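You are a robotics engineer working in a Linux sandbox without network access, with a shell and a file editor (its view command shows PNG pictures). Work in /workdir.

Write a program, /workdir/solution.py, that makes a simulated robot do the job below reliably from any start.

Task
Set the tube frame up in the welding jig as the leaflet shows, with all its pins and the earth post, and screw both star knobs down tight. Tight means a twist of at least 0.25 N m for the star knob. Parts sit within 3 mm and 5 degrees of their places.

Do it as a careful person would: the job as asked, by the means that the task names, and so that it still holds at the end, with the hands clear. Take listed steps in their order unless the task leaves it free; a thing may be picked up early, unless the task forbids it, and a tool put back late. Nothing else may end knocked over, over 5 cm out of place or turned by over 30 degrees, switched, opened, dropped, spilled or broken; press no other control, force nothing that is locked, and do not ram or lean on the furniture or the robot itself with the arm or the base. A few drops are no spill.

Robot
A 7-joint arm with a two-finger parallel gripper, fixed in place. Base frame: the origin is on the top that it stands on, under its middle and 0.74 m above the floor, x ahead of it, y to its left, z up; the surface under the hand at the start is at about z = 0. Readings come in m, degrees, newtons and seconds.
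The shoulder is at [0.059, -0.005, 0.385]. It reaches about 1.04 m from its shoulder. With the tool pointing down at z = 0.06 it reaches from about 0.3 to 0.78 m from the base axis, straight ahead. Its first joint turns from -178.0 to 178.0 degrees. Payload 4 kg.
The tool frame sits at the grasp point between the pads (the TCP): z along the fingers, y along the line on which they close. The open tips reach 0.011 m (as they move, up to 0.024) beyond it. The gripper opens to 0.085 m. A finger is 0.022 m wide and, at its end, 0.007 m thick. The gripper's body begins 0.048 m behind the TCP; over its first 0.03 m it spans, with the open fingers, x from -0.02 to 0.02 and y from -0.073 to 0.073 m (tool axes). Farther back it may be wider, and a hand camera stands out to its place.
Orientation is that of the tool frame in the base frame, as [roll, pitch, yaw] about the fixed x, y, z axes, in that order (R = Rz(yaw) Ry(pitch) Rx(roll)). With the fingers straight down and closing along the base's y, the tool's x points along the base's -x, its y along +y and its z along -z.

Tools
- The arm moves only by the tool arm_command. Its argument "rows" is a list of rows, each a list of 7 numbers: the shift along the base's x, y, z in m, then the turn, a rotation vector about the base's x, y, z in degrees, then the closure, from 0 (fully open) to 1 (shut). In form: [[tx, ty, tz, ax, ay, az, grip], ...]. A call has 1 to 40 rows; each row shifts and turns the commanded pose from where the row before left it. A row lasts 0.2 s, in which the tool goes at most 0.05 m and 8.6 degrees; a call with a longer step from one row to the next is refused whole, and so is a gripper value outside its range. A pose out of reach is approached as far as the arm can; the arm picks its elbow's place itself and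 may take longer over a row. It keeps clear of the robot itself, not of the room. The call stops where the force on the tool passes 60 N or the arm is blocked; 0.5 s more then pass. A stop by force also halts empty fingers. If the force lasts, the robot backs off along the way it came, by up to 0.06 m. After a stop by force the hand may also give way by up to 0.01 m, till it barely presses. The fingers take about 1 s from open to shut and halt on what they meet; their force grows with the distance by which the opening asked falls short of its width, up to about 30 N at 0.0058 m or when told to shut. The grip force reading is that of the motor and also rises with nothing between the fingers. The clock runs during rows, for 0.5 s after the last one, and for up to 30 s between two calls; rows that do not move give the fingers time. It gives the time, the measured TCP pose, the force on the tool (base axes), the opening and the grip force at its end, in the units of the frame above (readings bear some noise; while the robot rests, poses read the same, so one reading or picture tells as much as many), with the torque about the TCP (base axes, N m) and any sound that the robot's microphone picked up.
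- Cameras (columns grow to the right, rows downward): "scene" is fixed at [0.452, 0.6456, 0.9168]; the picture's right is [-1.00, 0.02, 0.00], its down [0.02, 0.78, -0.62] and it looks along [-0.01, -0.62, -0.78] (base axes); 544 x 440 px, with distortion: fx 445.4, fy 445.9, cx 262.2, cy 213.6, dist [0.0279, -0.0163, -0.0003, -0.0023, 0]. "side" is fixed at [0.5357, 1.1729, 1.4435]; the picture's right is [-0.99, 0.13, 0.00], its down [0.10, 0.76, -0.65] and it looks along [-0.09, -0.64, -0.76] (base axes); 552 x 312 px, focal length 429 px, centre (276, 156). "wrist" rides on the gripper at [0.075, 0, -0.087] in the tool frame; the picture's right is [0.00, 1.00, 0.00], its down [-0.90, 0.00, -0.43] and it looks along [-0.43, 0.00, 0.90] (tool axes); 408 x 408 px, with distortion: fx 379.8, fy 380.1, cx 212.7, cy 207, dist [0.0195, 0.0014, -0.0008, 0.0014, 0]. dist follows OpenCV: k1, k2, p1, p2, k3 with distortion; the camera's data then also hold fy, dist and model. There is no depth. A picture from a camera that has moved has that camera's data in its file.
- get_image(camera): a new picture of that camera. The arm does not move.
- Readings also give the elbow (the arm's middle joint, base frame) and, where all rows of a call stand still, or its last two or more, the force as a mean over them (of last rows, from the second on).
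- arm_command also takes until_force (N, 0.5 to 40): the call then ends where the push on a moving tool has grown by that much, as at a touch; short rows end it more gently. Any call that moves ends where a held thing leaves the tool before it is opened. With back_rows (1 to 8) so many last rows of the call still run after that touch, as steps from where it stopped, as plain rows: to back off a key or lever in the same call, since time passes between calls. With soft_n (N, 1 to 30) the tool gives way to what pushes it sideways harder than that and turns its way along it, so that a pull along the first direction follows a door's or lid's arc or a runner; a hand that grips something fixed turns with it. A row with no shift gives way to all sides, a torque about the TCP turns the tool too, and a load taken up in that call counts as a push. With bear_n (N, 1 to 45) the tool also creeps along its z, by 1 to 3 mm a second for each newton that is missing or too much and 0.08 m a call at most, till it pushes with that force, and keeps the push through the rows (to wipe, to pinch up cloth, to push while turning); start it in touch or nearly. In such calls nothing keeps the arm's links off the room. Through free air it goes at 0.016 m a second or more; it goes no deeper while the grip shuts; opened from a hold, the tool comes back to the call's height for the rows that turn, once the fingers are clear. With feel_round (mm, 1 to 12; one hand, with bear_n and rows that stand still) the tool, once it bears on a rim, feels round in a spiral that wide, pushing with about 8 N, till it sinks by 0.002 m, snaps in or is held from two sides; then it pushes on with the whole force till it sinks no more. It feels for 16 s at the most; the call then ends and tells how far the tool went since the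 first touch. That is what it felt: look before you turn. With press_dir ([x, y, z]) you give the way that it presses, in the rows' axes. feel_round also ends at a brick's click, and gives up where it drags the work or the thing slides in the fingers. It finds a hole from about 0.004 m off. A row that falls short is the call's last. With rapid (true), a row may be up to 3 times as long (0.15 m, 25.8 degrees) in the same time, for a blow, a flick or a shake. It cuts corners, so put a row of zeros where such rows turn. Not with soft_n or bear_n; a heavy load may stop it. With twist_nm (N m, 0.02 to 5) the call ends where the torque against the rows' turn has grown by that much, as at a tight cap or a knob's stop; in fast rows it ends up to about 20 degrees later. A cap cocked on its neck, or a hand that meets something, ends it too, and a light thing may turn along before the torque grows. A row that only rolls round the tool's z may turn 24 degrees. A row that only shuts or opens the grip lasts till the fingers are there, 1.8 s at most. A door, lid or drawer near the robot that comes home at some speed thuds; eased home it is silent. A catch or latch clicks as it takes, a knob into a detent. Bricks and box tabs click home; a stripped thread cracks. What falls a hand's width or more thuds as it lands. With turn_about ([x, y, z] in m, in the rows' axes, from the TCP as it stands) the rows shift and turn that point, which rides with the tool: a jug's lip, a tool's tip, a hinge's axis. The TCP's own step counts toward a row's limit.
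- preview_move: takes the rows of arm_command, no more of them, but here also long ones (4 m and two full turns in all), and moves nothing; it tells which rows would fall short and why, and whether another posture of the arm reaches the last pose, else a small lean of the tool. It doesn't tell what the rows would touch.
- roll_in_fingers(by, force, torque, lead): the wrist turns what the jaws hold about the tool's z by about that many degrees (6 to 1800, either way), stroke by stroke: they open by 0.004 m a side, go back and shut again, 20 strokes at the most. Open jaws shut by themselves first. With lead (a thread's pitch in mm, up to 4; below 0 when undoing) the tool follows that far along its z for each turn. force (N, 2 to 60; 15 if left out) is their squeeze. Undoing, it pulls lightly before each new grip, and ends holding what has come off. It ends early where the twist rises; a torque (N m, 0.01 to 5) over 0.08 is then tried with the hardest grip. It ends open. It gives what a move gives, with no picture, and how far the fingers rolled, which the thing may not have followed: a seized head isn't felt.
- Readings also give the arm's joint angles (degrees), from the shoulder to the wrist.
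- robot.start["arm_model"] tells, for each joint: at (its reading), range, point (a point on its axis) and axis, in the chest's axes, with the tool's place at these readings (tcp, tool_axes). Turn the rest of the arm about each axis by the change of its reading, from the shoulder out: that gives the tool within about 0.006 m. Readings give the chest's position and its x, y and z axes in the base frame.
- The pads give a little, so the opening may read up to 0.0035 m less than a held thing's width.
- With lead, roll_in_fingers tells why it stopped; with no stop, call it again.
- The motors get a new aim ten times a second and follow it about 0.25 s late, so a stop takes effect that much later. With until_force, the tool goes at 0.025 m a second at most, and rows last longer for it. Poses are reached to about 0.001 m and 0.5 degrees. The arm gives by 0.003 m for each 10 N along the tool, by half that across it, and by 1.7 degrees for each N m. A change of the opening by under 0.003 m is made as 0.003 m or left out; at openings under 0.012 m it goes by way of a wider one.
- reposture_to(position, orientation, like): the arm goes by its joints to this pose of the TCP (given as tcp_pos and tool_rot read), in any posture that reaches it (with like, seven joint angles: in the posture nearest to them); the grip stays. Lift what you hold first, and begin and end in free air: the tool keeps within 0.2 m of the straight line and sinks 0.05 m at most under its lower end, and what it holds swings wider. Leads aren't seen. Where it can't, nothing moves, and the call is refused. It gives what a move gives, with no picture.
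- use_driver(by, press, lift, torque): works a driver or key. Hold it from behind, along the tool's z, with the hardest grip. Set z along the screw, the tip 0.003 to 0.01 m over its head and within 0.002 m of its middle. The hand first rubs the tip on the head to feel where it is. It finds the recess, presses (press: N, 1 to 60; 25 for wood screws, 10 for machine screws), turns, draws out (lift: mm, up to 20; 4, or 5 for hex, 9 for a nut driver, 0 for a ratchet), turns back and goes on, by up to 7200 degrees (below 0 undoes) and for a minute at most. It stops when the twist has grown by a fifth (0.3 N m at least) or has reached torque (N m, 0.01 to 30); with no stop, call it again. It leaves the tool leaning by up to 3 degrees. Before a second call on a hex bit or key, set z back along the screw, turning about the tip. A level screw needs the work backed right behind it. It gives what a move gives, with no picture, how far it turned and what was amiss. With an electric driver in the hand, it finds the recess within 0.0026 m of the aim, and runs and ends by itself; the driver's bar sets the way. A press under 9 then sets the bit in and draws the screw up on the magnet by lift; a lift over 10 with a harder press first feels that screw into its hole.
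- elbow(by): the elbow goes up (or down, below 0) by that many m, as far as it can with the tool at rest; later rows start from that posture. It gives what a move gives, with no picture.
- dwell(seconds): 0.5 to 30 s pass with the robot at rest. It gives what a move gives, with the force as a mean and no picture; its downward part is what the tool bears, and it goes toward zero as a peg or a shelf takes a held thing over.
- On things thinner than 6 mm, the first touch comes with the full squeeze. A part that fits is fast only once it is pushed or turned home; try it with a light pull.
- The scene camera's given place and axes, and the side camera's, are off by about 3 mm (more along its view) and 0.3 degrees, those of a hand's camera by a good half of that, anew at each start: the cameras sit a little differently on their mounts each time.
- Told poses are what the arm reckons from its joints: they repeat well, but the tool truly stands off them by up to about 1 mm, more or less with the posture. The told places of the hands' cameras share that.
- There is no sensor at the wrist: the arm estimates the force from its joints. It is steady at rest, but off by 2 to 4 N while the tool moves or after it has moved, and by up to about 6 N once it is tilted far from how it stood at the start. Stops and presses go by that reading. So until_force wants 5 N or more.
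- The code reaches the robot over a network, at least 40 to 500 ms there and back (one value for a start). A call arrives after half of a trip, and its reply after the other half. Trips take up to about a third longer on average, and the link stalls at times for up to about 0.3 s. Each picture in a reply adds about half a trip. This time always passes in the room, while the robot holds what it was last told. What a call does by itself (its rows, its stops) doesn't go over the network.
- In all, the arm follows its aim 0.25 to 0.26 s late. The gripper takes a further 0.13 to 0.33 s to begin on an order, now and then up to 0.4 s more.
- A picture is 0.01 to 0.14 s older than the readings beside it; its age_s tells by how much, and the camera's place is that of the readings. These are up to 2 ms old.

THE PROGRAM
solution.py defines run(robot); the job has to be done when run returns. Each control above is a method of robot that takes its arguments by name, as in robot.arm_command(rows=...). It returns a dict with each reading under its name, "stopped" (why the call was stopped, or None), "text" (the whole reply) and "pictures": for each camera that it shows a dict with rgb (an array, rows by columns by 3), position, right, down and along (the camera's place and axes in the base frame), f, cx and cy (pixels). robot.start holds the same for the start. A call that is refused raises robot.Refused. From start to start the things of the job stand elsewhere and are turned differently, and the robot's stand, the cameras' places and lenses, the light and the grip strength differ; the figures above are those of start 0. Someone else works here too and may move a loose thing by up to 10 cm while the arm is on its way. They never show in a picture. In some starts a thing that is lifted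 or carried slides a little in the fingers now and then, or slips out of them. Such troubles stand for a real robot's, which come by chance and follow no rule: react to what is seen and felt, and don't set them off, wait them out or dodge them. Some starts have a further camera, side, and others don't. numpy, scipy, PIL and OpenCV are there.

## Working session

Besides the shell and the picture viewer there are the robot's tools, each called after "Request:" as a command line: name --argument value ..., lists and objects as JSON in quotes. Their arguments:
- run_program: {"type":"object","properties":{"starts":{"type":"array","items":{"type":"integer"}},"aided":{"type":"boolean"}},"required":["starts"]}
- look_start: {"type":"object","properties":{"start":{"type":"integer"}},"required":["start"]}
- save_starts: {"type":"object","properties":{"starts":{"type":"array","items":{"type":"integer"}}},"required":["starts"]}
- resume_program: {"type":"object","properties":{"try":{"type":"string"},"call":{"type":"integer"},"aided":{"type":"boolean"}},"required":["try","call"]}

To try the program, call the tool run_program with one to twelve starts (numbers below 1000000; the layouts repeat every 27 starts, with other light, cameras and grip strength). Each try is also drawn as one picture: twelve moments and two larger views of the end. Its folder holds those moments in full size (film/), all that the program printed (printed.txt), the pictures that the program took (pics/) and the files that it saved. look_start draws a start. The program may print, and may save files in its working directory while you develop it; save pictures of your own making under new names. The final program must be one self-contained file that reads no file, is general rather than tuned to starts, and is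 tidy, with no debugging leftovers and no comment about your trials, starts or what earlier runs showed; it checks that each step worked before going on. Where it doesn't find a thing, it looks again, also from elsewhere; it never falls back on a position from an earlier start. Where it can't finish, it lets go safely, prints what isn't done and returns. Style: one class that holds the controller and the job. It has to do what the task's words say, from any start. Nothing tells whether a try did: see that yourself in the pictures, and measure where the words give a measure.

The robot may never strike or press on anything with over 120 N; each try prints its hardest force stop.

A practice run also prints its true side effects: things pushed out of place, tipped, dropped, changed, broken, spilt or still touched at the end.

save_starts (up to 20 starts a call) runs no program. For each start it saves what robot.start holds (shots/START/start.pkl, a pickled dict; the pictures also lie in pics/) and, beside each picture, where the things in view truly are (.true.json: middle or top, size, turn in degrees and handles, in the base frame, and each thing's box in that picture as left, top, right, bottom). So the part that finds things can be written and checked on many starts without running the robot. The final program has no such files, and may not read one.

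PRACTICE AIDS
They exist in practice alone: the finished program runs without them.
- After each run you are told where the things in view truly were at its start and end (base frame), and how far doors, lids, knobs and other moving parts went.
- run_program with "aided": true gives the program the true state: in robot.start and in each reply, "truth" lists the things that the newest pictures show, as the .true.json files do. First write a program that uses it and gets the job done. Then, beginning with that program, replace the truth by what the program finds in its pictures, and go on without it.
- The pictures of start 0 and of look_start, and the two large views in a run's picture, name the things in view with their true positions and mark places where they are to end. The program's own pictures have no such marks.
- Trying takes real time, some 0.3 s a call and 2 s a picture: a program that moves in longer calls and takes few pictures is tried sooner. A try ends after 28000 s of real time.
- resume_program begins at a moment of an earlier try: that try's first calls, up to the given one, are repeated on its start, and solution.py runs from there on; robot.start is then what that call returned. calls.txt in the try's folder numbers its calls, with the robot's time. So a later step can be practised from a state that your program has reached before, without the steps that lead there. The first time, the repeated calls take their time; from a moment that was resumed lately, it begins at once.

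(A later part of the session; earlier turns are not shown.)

Request:
run_program --starts '[2,3,4,8,10,14,15,18,19,20,21,22]' --aided true

```text
start 2: the program ran to its end; ended at 257 s after 100 calls; force stops 0; side effects: none; picture: runs/023_start2/film.png
truly, at the start (base frame, m): short mitred tube middle [0.328, -0.218, 0.013], turned 2.0 degrees; long mitred tube middle [0.388, -0.082, 0.013], turned -11.0 degrees; cross tube middle [0.56, -0.256, 0.013], turned -73.0 degrees; clamp bar middle [0.408, 0.397, 0.006], turned 33.0 degrees; short mitred tube middle [0.165, -0.253, 0.013], turned 58.0 degrees; long mitred tube middle [0.376, -0.161, 0.013], turned -2.0 degrees; cross tube middle [0.413, -0.334, 0.013], turned -55.0 degrees; clamp bar middle [0.147, 0.416, 0.006], turned 171.0 degrees; stop pin middle [0.575, 0.503, 0.02], turned -92.0 degrees; stop pin middle [0.18, 0.229, 0.02], turned -115.0 degrees; stop pin middle [0.466, 0.639, 0.02], turned -153.0 degrees; stop pin middle [0.337, 0.654, 0.02], turned -65.0 degrees; stop pin middle [0.189, 0.349, 0.02], turned 108.0 degrees; stop pin middle [0.267, 0.339, 0.02], turned 42.0 degrees; stop pin middle [0.271, 0.388, 0.02], turned 114.0 degrees; stop pin middle [0.54, 0.553, 0.02], turned -96.0 degrees
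truly, at the end (base frame, m): short mitred tube middle [0.307, 0.012, 0.053], turned -17.0 degrees; long mitred tube middle [0.389, -0.075, 0.013], turned -12.0 degrees; cross tube middle [0.56, -0.256, 0.013], turned -73.0 degrees; clamp bar middle [0.408, 0.397, 0.006], turned 33.0 degrees; short mitred tube middle [0.165, -0.253, 0.013], turned 58.0 degrees; long mitred tube middle [0.376, -0.161, 0.013], turned -2.0 degrees; cross tube middle [0.413, -0.334, 0.013], turned -55.0 degrees; clamp bar middle [0.147, 0.416, 0.006], turned 171.0 degrees; stop pin middle [0.575, 0.503, 0.02], turned -92.0 degrees; stop pin middle [0.18, 0.229, 0.02], turned -115.0 degrees; stop pin middle [0.466, 0.639, 0.02], turned -153.0 degrees; stop pin middle [0.337, 0.654, 0.02], turned -65.0 degrees; stop pin middle [0.538, 0.089, 0.012], turned 84.0 degrees; stop pin middle [0.267, 0.339, 0.02], turned 42.0 degrees; stop pin middle [0.351, 0.399, 0.012], turned 98.0 degrees; stop pin middle [0.54, 0.553, 0.02], turned -96.0 degrees
real 365 calls 100

start 3: the program ran to its end; ended at 265 s after 100 calls; force stops 0; side effects: none; picture: runs/023_start3/film.png
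truly, at the start (base frame, m): short mitred tube middle [0.109, -0.35, 0.013], turned -35.0 degrees; long mitred tube middle [0.214, -0.27, 0.013], turned -42.0 degrees; cross tube middle [0.167, -0.519, 0.013], turned -154.0 degrees; clamp bar middle [0.553, 0.057, 0.006], turned -49.0 degrees; short mitred tube middle [0.034, -0.464, 0.013], turned -163.0 degrees; long mitred tube middle [0.212, -0.358, 0.013], turned -42.0 degrees; cross tube middle [0.224, -0.599, 0.013], turned 73.0 degrees; clamp bar middle [0.639, 0.079, 0.006], turned -41.0 degrees; stop pin middle [0.655, -0.029, 0.02], turned -61.0 degrees; stop pin middle [0.37, 0.231, 0.02], turned 147.0 degrees; stop pin middle [0.512, 0.172, 0.02], turned -174.0 degrees; stop pin middle [0.845, 0.011, 0.02], turned -123.0 degrees; stop pin middle [0.804, 0.047, 0.02], turned -72.0 degrees; stop pin middle [0.575, 0.362, 0.02], turned 8.0 degrees; stop pin middle [0.754, 0.194, 0.02], turned -180.0 degrees; stop pin middle [0.367, 0.164, 0.02], turned -18.0 degrees
truly, at the end (base frame, m): short mitred tube middle [0.29, -0.132, 0.056], turned -63.0 degrees; long mitred tube middle [0.214, -0.27, 0.013], turned -42.0 degrees; cross tube middle [0.314, -0.076, 0.058], turned -36.0 degrees; clamp bar middle [0.376, -0.09, 0.046], turned -42.0 degrees; short mitred tube middle [0.034, -0.464, 0.013], turned -163.0 degrees; long mitred tube middle [0.212, -0.358, 0.013], turned -42.0 degrees; cross tube middle [0.224, -0.599, 0.013], turned 73.0 degrees; clamp bar middle [0.639, 0.079, 0.006], turned -41.0 degrees; stop pin middle [0.273, -0.202, 0.06], turned -93.0 degrees; stop pin middle [0.37, 0.231, 0.02], turned 147.0 degrees; stop pin middle [0.512, 0.172, 0.02], turned -174.0 degrees; stop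 pin middle [0.845, 0.011, 0.02], turned -123.0 degrees; stop pin middle [0.804, 0.047, 0.02], turned -72.0 degrees; stop pin middle [0.575, 0.362, 0.02], turned 8.0 degrees; stop pin middle [0.754, 0.194, 0.02], turned -180.0 degrees; stop pin middle [0.493, -0.087, 0.06], turned -66.0 degrees
real 341 calls 100

start 4: the program ran to its end; ended at 293 s after 105 calls; force stops 0; side effects: none; picture: runs/023_start4/film.png
truly, at the start (base frame, m): short mitred tube middle [0.337, -0.266, 0.013], turned -5.0 degrees; long mitred tube middle [0.464, -0.155, 0.013], turned 1.0 degrees; cross tube middle [0.46, -0.305, 0.013], turned -90.0 degrees; clamp bar middle [0.404, 0.321, 0.006], turned 6.0 degrees; short mitred tube middle [0.225, -0.391, 0.013], turned 115.0 degrees; long mitred tube middle [0.376, -0.205, 0.013], turned 0.0 degrees; cross tube middle [0.603, -0.311, 0.013], turned -137.0 degrees; clamp bar middle [0.397, 0.403, 0.006], turned 6.0 degrees; stop pin middle [0.16, 0.553, 0.02], turned 130.0 degrees; stop pin middle [0.267, 0.589, 0.02], turned 70.0 degrees; stop pin middle [0.482, 0.625, 0.02], turned 80.0 degrees; stop pin middle [0.063, 0.259, 0.02], turned 158.0 degrees; stop pin middle [0.131, 0.49, 0.02], turned -158.0 degrees; stop pin middle [0.107, 0.395, 0.02], turned -90.0 degrees; stop pin middle [0.611, 0.408, 0.02], turned -123.0 degrees; stop pin middle [0.564, 0.389, 0.02], turned 155.0 degrees
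truly, at the end (base frame, m): short mitred tube middle [0.321, -0.034, 0.053], turned -12.0 degrees; long mitred tube middle [0.422, 0.118, 0.053], turned 81.0 degrees; cross tube middle [0.285, 0.013, 0.053], turned -2.0 degrees; clamp bar middle [0.404, 0.321, 0.006], turned 6.0 degrees; short mitred tube middle [0.225, -0.391, 0.013], turned 115.0 degrees; long mitred tube middle [0.376, -0.205, 0.013], turned 0.0 degrees; cross tube middle [0.603, -0.311, 0.013], turned -137.0 degrees; clamp bar middle [0.397, 0.403, 0.006], turned 6.0 degrees; stop pin middle [0.16, 0.553, 0.02], turned 130.0 degrees; stop pin middle [0.267, 0.589, 0.02], turned 70.0 degrees; stop pin middle [0.482, 0.625, 0.02], turned 80.0 degrees; stop pin middle [0.063, 0.259, 0.02], turned 158.0 degrees; stop pin middle [0.131, 0.49, 0.02], turned -158.0 degrees; stop pin middle [0.232, 0.209, 0.06], turned -141.0 degrees; stop pin middle [0.611, 0.408, 0.02], turned -123.0 degrees; stop pin middle [0.288, 0.241, 0.052], turned 61.0 degrees
real 384 calls 105

start 8: the program ran to its end; ended at 285 s after 95 calls; force stops 0; side effects: none; picture: runs/023_start8/film.png
truly, at the start (base frame, m): short mitred tube middle [0.13, -0.357, 0.013], turned -49.0 degrees; long mitred tube middle [0.175, -0.234, 0.013], turned -41.0 degrees; cross tube middle [-0.01, -0.236, 0.013], turned 105.0 degrees; clamp bar middle [0.593, 0.082, 0.006], turned -45.0 degrees; short mitred tube middle [0.107, -0.434, 0.013], turned -43.0 degrees; long mitred tube middle [0.146, -0.291, 0.013], turned -46.0 degrees; cross tube middle [0.335, -0.494, 0.013], turned 67.0 degrees; clamp bar middle [0.797, 0.002, 0.006], turned 179.0 degrees; stop pin middle [0.314, 0.198, 0.02],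 turned 146.0 degrees; stop pin middle [0.325, 0.068, 0.02], turned -26.0 degrees; stop pin middle [0.399, 0.157, 0.02], turned -87.0 degrees; stop pin middle [0.578, 0.344, 0.02], turned -113.0 degrees; stop pin middle [0.53, 0.031, 0.012], turned -161.0 degrees; stop pin middle [0.441, 0.222, 0.02], turned 163.0 degrees; stop pin middle [0.713, 0.325, 0.02], turned 142.0 degrees; stop pin middle [0.556, -0.107, 0.02], turned -92.0 degrees
truly, at the end (base frame, m): short mitred tube middle [0.13, -0.357, 0.013], turned -49.0 degrees; long mitred tube middle [0.175, -0.234, 0.013], turned -41.0 degrees; cross tube middle [0.277, -0.17, 0.053], turned 138.0 degrees; clamp bar middle [0.593, 0.082, 0.006], turned -45.0 degrees; short mitred tube middle [0.107, -0.434, 0.013], turned -43.0 degrees; long mitred tube middle [0.146, -0.291, 0.013], turned -46.0 degrees; cross tube middle [0.335, -0.494, 0.013], turned 67.0 degrees; clamp bar middle [0.797, 0.002, 0.006], turned 179.0 degrees; stop pin middle [0.314, 0.198, 0.02], turned 146.0 degrees; stop pin middle [0.325, 0.068, 0.02], turned -26.0 degrees; stop pin middle [0.451, -0.02, 0.06], turned -127.0 degrees; stop pin middle [0.578, 0.344, 0.02], turned -113.0 degrees; stop pin middle [0.53, 0.031, 0.012], turned -161.0 degrees; stop pin middle [0.441, 0.222, 0.02], turned 163.0 degrees; stop pin middle [0.713, 0.325, 0.02], turned 142.0 degrees; stop pin middle [0.37, -0.013, 0.051], turned -130.0 degrees
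real 394 calls 95

start 10: the program ran to its end; ended at 298 s after 112 calls; force stops 0; side effects: none; picture: runs/023_start10/film.png
truly, at the start (base frame, m): short mitred tube middle [0.122, -0.247, 0.013], turned 97.0 degrees; long mitred tube middle [0.253, -0.074, 0.013], turned -4.0 degrees; cross tube middle [0.411, -0.279, 0.013], turned -101.0 degrees; clamp bar middle [0.335, 0.374, 0.006], turned -6.0 degrees; short mitred tube middle [0.276, -0.387, 0.013], turned -116.0 degrees; long mitred tube middle [0.315, -0.149, 0.013], turned 3.0 degrees; cross tube middle [0.496, -0.21, 0.013], turned 99.0 degrees; clamp bar middle [0.325, 0.451, 0.006], turned 13.0 degrees; stop pin middle [0.608, 0.455, 0.02], turned 59.0 degrees; stop pin middle [0.114, 0.544, 0.02], turned 126.0 degrees; stop pin middle [0.362, 0.658, 0.02], turned 174.0 degrees; stop pin middle [0.292, 0.671, 0.02], turned 141.0 degrees; stop pin middle [0.176, 0.557, 0.02], turned 75.0 degrees; stop pin middle [0.414, 0.3, 0.02], turned -131.0 degrees; stop pin middle [0.101, 0.466, 0.02], turned -5.0 degrees; stop pin middle [0.2, 0.688, 0.02], turned -141.0 degrees
truly, at the end (base frame, m): short mitred tube middle [0.122, -0.247, 0.013], turned 97.0 degrees; long mitred tube middle [0.361, 0.124, 0.053], turned 78.0 degrees; cross tube middle [0.411, -0.279, 0.013], turned -101.0 degrees; clamp bar middle [0.261, 0.017, 0.059], turned 22.0 degrees; short mitred tube middle [0.276, -0.387, 0.013], turned -116.0 degrees; long mitred tube middle [0.315, -0.149, 0.013], turned 3.0 degrees; cross tube middle [0.496, -0.21, 0.013], turned 99.0 degrees; clamp bar middle [0.325, 0.451, 0.006], turned 13.0 degrees; stop pin middle [0.608, 0.455, 0.02], turned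 59.0 degrees; stop pin middle [0.019, 0.542, 0.012], turned 88.0 degrees; stop pin middle [0.362, 0.658, 0.02], turned 174.0 degrees; stop pin middle [0.292, 0.671, 0.02], turned 141.0 degrees; stop pin middle [0.176, 0.557, 0.02], turned 75.0 degrees; stop pin middle [0.188, 0.107, 0.06], turned -172.0 degrees; stop pin middle [0.02, 0.451, 0.02], turned -45.0 degrees; stop pin middle [0.2, 0.688, 0.02], turned -141.0 degrees
real 406 calls 112

start 14: the program ran to its end; ended at 288 s after 95 calls; force stops 0; side effects: none; picture: runs/023_start14/film.png
truly, at the start (base frame, m): short mitred tube middle [0.146, -0.392, 0.013], turned -43.0 degrees; long mitred tube middle [0.232, -0.281, 0.013], turned -40.0 degrees; cross tube middle [-0.039, -0.405, 0.013], turned -36.0 degrees; clamp bar middle [0.606, 0.005, 0.006], turned 142.0 degrees; short mitred tube middle [0.074, -0.385, 0.013], turned -45.0 degrees; long mitred tube middle [0.167, -0.313, 0.013], turned -52.0 degrees; cross tube middle [0.328, -0.5, 0.013], turned 0.0 degrees; clamp bar middle [0.635, 0.061, 0.006], turned -44.0 degrees; stop pin middle [0.788, 0.207, 0.02], turned -166.0 degrees; stop pin middle [0.508, 0.32, 0.02], turned -72.0 degrees; stop pin middle [0.533, 0.176, 0.012], turned -47.0 degrees; stop pin middle [0.744, -0.09, 0.02], turned 11.0 degrees; stop pin middle [0.732, 0.256, 0.02], turned -53.0 degrees; stop pin middle [0.474, 0.116, 0.02], turned -66.0 degrees; stop pin middle [0.832, -0.029, 0.02], turned -158.0 degrees; stop pin middle [0.579, -0.076, 0.02], turned 103.0 degrees
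truly, at the end (base frame, m): short mitred tube middle [0.191, -0.214, 0.013], turned -40.0 degrees; long mitred tube middle [0.229, -0.283, 0.013], turned -38.0 degrees; cross tube middle [-0.039, -0.405, 0.013], turned -36.0 degrees; clamp bar middle [0.267, -0.156, 0.046], turned 109.0 degrees; short mitred tube middle [0.074, -0.385, 0.013], turned -45.0 degrees; long mitred tube middle [0.167, -0.313, 0.013], turned -52.0 degrees; cross tube middle [0.328, -0.5, 0.013], turned 0.0 degrees; clamp bar middle [0.635, 0.061, 0.006], turned -44.0 degrees; stop pin middle [0.788, 0.207, 0.02], turned -166.0 degrees; stop pin middle [0.508, 0.32, 0.02], turned -72.0 degrees; stop pin middle [0.533, 0.176, 0.012], turned -47.0 degrees; stop pin middle [0.744, -0.09, 0.02], turned 11.0 degrees; stop pin middle [0.732, 0.256, 0.02], turned -53.0 degrees; stop pin middle [0.495, -0.099, 0.06], turned 127.0 degrees; stop pin middle [0.832, -0.029, 0.02], turned -158.0 degrees; stop pin middle [0.379, -0.198, 0.06], turned 109.0 degrees
real 378 calls 95

start 15: the program ran to its end; ended at 259 s after 102 calls; force stops 0; side effects: none; picture: runs/023_start15/film.png
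truly, at the start (base frame, m): short mitred tube middle [0.221, -0.261, 0.013], turned 0.0 degrees; long mitred tube middle [0.336, -0.026, 0.013], turned 6.0 degrees; cross tube middle [0.409, -0.197, 0.013], turned -60.0 degrees; clamp bar middle [0.381, 0.416, 0.006], turned -2.0 degrees; short mitred tube middle [0.523, -0.231, 0.013], turned -78.0 degrees; long mitred tube middle [0.412, -0.107, 0.013], turned 1.0 degrees; cross tube middle [0.639, -0.265, 0.013], turned -50.0 degrees; clamp bar middle [0.587, 0.457, 0.006], turned -172.0 degrees; stop pin middle [0.382, 0.694, 0.02], turned 166.0 degrees; stop pin middle [0.095, 0.473, 0.02], turned -157.0 degrees; stop pin middle [0.048, 0.508, 0.02], turned -115.0 degrees; stop pin middle [0.503, 0.566, 0.02], turned 130.0 degrees; stop pin middle [0.081, 0.304, 0.02], turned 109.0 degrees; stop pin middle [0.306, 0.69, 0.02], turned -131.0 degrees; stop pin middle [0.443, 0.709, 0.02], turned -65.0 degrees; stop pin middle [0.607, 0.547, 0.02], turned 162.0 degrees
truly, at the end (base frame, m): short mitred tube middle [0.342, 0.036, 0.053], turned -36.0 degrees; long mitred tube middle [0.336, -0.03, 0.013], turned 8.0 degrees; cross tube middle [0.332, 0.12, 0.056], turned -1.0 degrees; clamp bar middle [0.355, 0.213, 0.046], turned -9.0 degrees; short mitred tube middle [0.523, -0.231, 0.013], turned -78.0 degrees; long mitred tube middle [0.412, -0.107, 0.013], turned 1.0 degrees; cross tube middle [0.639, -0.265, 0.013], turned -50.0 degrees; clamp bar middle [0.587, 0.457, 0.006], turned -172.0 degrees; stop pin middle [0.382, 0.694, 0.02], turned 166.0 degrees; stop pin middle [0.457, 0.38, 0.021], turned 97.0 degrees; stop pin middle [0.048, 0.508, 0.02], turned -115.0 degrees; stop pin middle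 [0.503, 0.566, 0.02], turned 130.0 degrees; stop pin middle [0.254, -0.006, 0.012], turned 48.0 degrees; stop pin middle [0.306, 0.69, 0.02], turned -131.0 degrees; stop pin middle [0.443, 0.709, 0.02], turned -65.0 degrees; stop pin middle [0.607, 0.547, 0.02], turned 162.0 degrees
real 380 calls 102

start 18: the program ran to its end; ended at 286 s after 103 calls; force stops 0; side effects: none; picture: runs/023_start18/film.png
truly, at the start (base frame, m): short mitred tube middle [0.135, -0.473, 0.013], turned -40.0 degrees; long mitred tube middle [0.167, -0.284, 0.013], turned -51.0 degrees; cross tube middle [0.45, -0.271, 0.013], turned -119.0 degrees; clamp bar middle [0.83, 0.06, 0.006], turned -58.0 degrees; short mitred tube middle [0.042, -0.517, 0.013], turned -48.0 degrees; long mitred tube middle [0.143, -0.355, 0.013], turned -40.0 degrees; cross tube middle [0.334, -0.573, 0.013], turned -3.0 degrees; clamp bar middle [0.596, 0.048, 0.006], turned -44.0 degrees; stop pin middle [0.454, 0.245, 0.02], turned 110.0 degrees; stop pin middle [0.515, 0.378, 0.02], turned 20.0 degrees; stop pin middle [0.644, 0.307, 0.02], turned -74.0 degrees; stop pin middle [0.265, 0.017, 0.02], turned -178.0 degrees; stop pin middle [0.724, -0.135, 0.02], turned 1.0 degrees; stop pin middle [0.457, 0.107, 0.02], turned -19.0 degrees; stop pin middle [0.436, 0.3, 0.02], turned -130.0 degrees; stop pin middle [0.627, -0.116, 0.02], turned -29.0 degrees
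truly, at the end (base frame, m): short mitred tube middle [0.135, -0.473, 0.013], turned -40.0 degrees; long mitred tube middle [0.166, -0.285, 0.013], turned -52.0 degrees; cross tube middle [0.277, -0.191, 0.053], turned -82.0 degrees; clamp bar middle [0.348, -0.116, 0.046], turned 128.0 degrees; short mitred tube middle [0.042, -0.517, 0.013], turned -48.0 degrees; long mitred tube middle [0.143, -0.355, 0.013], turned -40.0 degrees; cross tube middle [0.334, -0.573, 0.013], turned -3.0 degrees; clamp bar middle [0.596, 0.048, 0.006], turned -44.0 degrees; stop pin middle [0.454, 0.245, 0.02], turned 110.0 degrees; stop pin middle [0.515, 0.378, 0.02], turned 20.0 degrees; stop pin middle [0.644, 0.307, 0.02], turned -74.0 degrees; stop pin middle [0.265, 0.017, 0.02], turned -178.0 degrees; stop pin middle [0.724, -0.135, 0.02], turned 1.0 degrees; stop pin middle [0.254, 0.105, 0.012], turned -136.0 degrees; stop pin middle [0.436, 0.3, 0.02], turned -130.0 degrees; stop pin middle [0.165, -0.16, 0.052], turned -86.0 degrees
real 402 calls 103

start 19: the program ran to its end; ended at 272 s after 103 calls; force stops 0; side effects: none; picture: runs/023_start19/film.png
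truly, at the start (base frame, m): short mitred tube middle [0.241, -0.215, 0.013], turned 5.0 degrees; long mitred tube middle [0.284, -0.081, 0.013], turned 2.0 degrees; cross tube middle [0.429, -0.298, 0.013], turned 167.0 degrees; clamp bar middle [0.028, 0.442, 0.006], turned -95.0 degrees; short mitred tube middle [0.172, -0.342, 0.013], turned 145.0 degrees; long mitred tube middle [0.44, -0.141, 0.013], turned -2.0 degrees; cross tube middle [0.491, -0.237, 0.013], turned -2.0 degrees; clamp bar middle [0.427, 0.458, 0.006], turned 0.0 degrees; stop pin middle [0.063, 0.266, 0.02], turned 169.0 degrees; stop pin middle [0.145, 0.37, 0.02], turned -154.0 degrees; stop pin middle [0.346, 0.664, 0.02], turned 32.0 degrees; stop pin middle [0.421, 0.295, 0.02], turned -144.0 degrees; stop pin middle [0.257, 0.688, 0.02], turned 31.0 degrees; stop pin middle [0.529, 0.514, 0.02], turned -1.0 degrees; stop pin middle [0.089, 0.523, 0.02], turned -130.0 degrees; stop pin middle [0.581, 0.549, 0.02], turned -89.0 degrees
truly, at the end (base frame, m): short mitred tube middle [0.241, -0.215, 0.013], turned 5.0 degrees; long mitred tube middle [0.332, 0.198, 0.053], turned 81.0 degrees; cross tube middle [0.429, -0.298, 0.013], turned 167.0 degrees; clamp bar middle [0.235, 0.071, 0.054], turned 169.0 degrees; short mitred tube middle [0.172, -0.342, 0.013], turned 145.0 degrees; long mitred tube middle [0.44, -0.141, 0.013], turned -2.0 degrees; cross tube middle [0.491, -0.237, 0.013], turned -2.0 degrees; clamp bar middle [0.427, 0.458, 0.006], turned 0.0 degrees; stop pin middle [0.063, 0.266, 0.02], turned 169.0 degrees; stop pin middle [0.292, -0.017, 0.06], turned 147.0 degrees; stop pin middle [0.346, 0.664, 0.02], turned 32.0 degrees; stop pin middle [0.361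, 0.079, 0.052], turned 162.0 degrees; stop pin middle [0.257, 0.688, 0.02], turned 31.0 degrees; stop pin middle [0.529, 0.514, 0.02], turned -1.0 degrees; stop pin middle [0.089, 0.523, 0.02], turned -130.0 degrees; stop pin middle [0.581, 0.549, 0.02], turned -89.0 degrees
real 387 calls 103

start 20: the program ran to its end; ended at 274 s after 111 calls; force stops 0; side effects: none; picture: runs/023_start20/film.png
truly, at the start (base frame, m): short mitred tube middle [0.365, -0.187, 0.013], turned 2.0 degrees; long mitred tube middle [0.376, -0.032, 0.013], turned 8.0 degrees; cross tube middle [0.578, -0.16, 0.013], turned -134.0 degrees; clamp bar middle [0.369, 0.44, 0.006], turned 7.0 degrees; short mitred tube middle [0.213, -0.317, 0.013], turned -59.0 degrees; long mitred tube middle [0.36, -0.118, 0.013], turned 1.0 degrees; cross tube middle [0.523, -0.291, 0.013], turned 109.0 degrees; clamp bar middle [0.443, 0.726, 0.006], turned 178.0 degrees; stop pin middle [0.137, 0.692, 0.02], turned 62.0 degrees; stop pin middle [0.553, 0.517, 0.02], turned -175.0 degrees; stop pin middle [0.111, 0.632, 0.02], turned 124.0 degrees; stop pin middle [0.504, 0.496, 0.02], turned 65.0 degrees; stop pin middle [0.567, 0.599, 0.02], turned 100.0 degrees; stop pin middle [0.21, 0.734, 0.02], turned 103.0 degrees; stop pin middle [0.542, 0.449, 0.02], turned -178.0 degrees; stop pin middle [0.071, 0.421, 0.02], turned -44.0 degrees
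truly, at the end (base frame, m): short mitred tube middle [0.365, -0.187, 0.013], turned 2.0 degrees; long mitred tube middle [0.376, -0.032, 0.013], turned 8.0 degrees; cross tube middle [0.591, -0.153, 0.013], turned -136.0 degrees; clamp bar middle [0.301, 0.055, 0.046], turned 8.0 degrees; short mitred tube middle [0.213, -0.317, 0.013], turned -59.0 degrees; long mitred tube middle [0.36, -0.118, 0.013], turned 1.0 degrees; cross tube middle [0.523, -0.291, 0.013], turned 109.0 degrees; clamp bar middle [0.443, 0.726, 0.006], turned 178.0 degrees; stop pin middle [0.137, 0.692, 0.02], turned 62.0 degrees; stop pin middle [0.553, 0.517, 0.02], turned -175.0 degrees; stop pin middle [0.111, 0.632, 0.02], turned 124.0 degrees; stop pin middle [0.504, 0.496, 0.02], turned 65.0 degrees; stop pin middle [0.567, 0.599, 0.02], turned 100.0 degrees; stop pin middle [0.21, 0.734, 0.02], turned 103.0 degrees; stop pin middle [0.296, 0.222, 0.052], turned -116.0 degrees; stop pin middle [0.439, 0.274, 0.06], turned -131.0 degrees
real 392 calls 111

start 21: the program ran to its end; ended at 263 s after 101 calls; force stops 0; side effects: none; picture: runs/023_start21/film.png
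truly, at the start (base frame, m): short mitred tube middle [0.121, -0.377, 0.013], turned -44.0 degrees; long mitred tube middle [0.187, -0.232, 0.013], turned -47.0 degrees; cross tube middle [0.266, -0.597, 0.013], turned -12.0 degrees; clamp bar middle [0.574, 0.041, 0.006], turned -42.0 degrees; short mitred tube middle [0.025, -0.413, 0.013], turned -66.0 degrees; long mitred tube middle [0.097, -0.248, 0.013], turned -49.0 degrees; cross tube middle [0.141, -0.567, 0.013], turned 37.0 degrees; clamp bar middle [0.632, 0.058, 0.006], turned -46.0 degrees; stop pin middle [0.4, 0.19, 0.02], turned 39.0 degrees; stop pin middle [0.535, 0.153, 0.02], turned -58.0 degrees; stop pin middle [0.762, 0.226, 0.02], turned -47.0 degrees; stop pin middle [0.776, -0.043, 0.02], turned 126.0 degrees; stop pin middle [0.586, 0.376, 0.02], turned -174.0 degrees; stop pin middle [0.639, 0.359, 0.02], turned 34.0 degrees; stop pin middle [0.82, 0.232, 0.02], turned 10.0 degrees; stop pin middle [0.346, 0.101, 0.02], turned -32.0 degrees
truly, at the end (base frame, m): short mitred tube middle [0.216, -0.225, 0.013], turned -41.0 degrees; long mitred tube middle [0.183, -0.235, 0.013], turned -45.0 degrees; cross tube middle [0.266, -0.597, 0.013], turned -12.0 degrees; clamp bar middle [0.32, -0.075, 0.046], turned -22.0 degrees; short mitred tube middle [0.025, -0.413, 0.013], turned -66.0 degrees; long mitred tube middle [0.097, -0.248, 0.013], turned -49.0 degrees; cross tube middle [0.141, -0.567, 0.013], turned 37.0 degrees; clamp bar middle [0.632, 0.058, 0.006], turned -46.0 degrees; stop pin middle [0.313, -0.188, 0.052], turned -43.0 degrees; stop pin middle [0.535, 0.153, 0.02], turned -58.0 degrees; stop pin middle [0.762, 0.226, 0.02], turned -47.0 degrees; stop pin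 middle [0.776, -0.043, 0.02], turned 126.0 degrees; stop pin middle [0.586, 0.376, 0.02], turned -174.0 degrees; stop pin middle [0.639, 0.359, 0.02], turned 34.0 degrees; stop pin middle [0.82, 0.232, 0.02], turned 10.0 degrees; stop pin middle [0.519, -0.086, 0.06], turned -12.0 degrees
real 357 calls 101

start 22: the program ran to its end; ended at 289 s after 97 calls; force stops 0; side effects: none; picture: runs/023_start22/film.png
truly, at the start (base frame, m): short mitred tube middle [0.364, -0.37, 0.013], turned -165.0 degrees; long mitred tube middle [0.275, -0.084, 0.013], turned -6.0 degrees; cross tube middle [0.471, -0.218, 0.013], turned -110.0 degrees; clamp bar middle [0.376, 0.375, 0.006], turned -7.0 degrees; short mitred tube middle [0.172, -0.276, 0.013], turned 12.0 degrees; long mitred tube middle [0.241, -0.172, 0.013], turned -8.0 degrees; cross tube middle [0.541, -0.229, 0.013], turned -84.0 degrees; clamp bar middle [0.395, 0.436, 0.006], turned -178.0 degrees; stop pin middle [0.109, 0.57, 0.02], turned -138.0 degrees; stop pin middle [0.286, 0.653, 0.02], turned -148.0 degrees; stop pin middle [0.54, 0.589, 0.02], turned -138.0 degrees; stop pin middle [0.206, 0.392, 0.02], turned 93.0 degrees; stop pin middle [0.029, 0.471, 0.02], turned 159.0 degrees; stop pin middle [0.12, 0.255, 0.02], turned -139.0 degrees; stop pin middle [0.176, 0.588, 0.02], turned 113.0 degrees; stop pin middle [0.076, 0.353, 0.02], turned 106.0 degrees
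truly, at the end (base frame, m): short mitred tube middle [0.364, -0.37, 0.013], turned -165.0 degrees; long mitred tube middle [0.275, -0.084, 0.013], turned -6.0 degrees; cross tube middle [0.471, -0.218, 0.013], turned -110.0 degrees; clamp bar middle [0.376, 0.375, 0.006], turned -7.0 degrees; short mitred tube middle [0.172, -0.276, 0.013], turned 12.0 degrees; long mitred tube middle [0.241, -0.172, 0.013], turned -8.0 degrees; cross tube middle [0.541, -0.229, 0.013], turned -84.0 degrees; clamp bar middle [0.476, 0.459, 0.006], turned -178.0 degrees; stop pin middle [0.109, 0.57, 0.02], turned -138.0 degrees; stop pin middle [0.286, 0.653, 0.02], turned -148.0 degrees; stop pin middle [0.54, 0.589, 0.02], turned -138.0 degrees; stop pin middle [0.411, -0.015, 0.012], turned -169.0 degrees; stop pin middle [0.029, 0.471, 0.02], turned 159.0 degrees; stop pin middle [0.12, 0.255, 0.02], turned -139.0 degrees; stop pin middle [0.218, 0.517, 0.044], turned 90.0 degrees; stop pin middle [0.076, 0.353, 0.02], turned 106.0 degrees
real 380 calls 97
```

```bash
cd /workdir && ls && wc -l src/*.py && ls runs | tail -30
```

```text
__pycache__
brief.py
build.sh
dev
devlib.py
ed.py
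geo.py
jig0.py
jigs.json
kn.sh
lib.py
mont.py
off.py
pics
plotall.py
rect.py
res.sh
runs
said.py
shots
solution.py
src
start0
t1.py
t10.py
t11.py
t12.py
t13.py
t14.py
t15.py
t16.py
t17.py
t18.py
t19.py
t2.py
t20.py
t21.py
t22.py
t23.py
t24.py
t25.py
t26.py
t27.py
t28.py
t29.py
t3.py
t30.py
t31.py
t32.py
t33.py
t4.py
t5.py
t6.py
t7.py
t8.py
t9.py
truth.py
v
  200 src/a_head.py
  295 src/b_body.py
   88 src/c_move.py
  235 src/d_view.py
  180 src/e_fit.py
  280 src/f_find.py
  259 src/g_plan.py
  217 src/h_handle.py
   63 src/z_job.py
 1817 total
018_start10
018_start2
018_start4
019_start10
020_start10
021_start2
022_start0
022_start1
022_start11
022_start12
022_start13
022_start16
022_start17
022_start25
022_start5
022_start6
022_start7
022_start9
023_start10
023_start14
023_start15
023_start18
023_start19
023_start2
023_start20
023_start21
023_start22
023_start3
023_start4
023_start8
```

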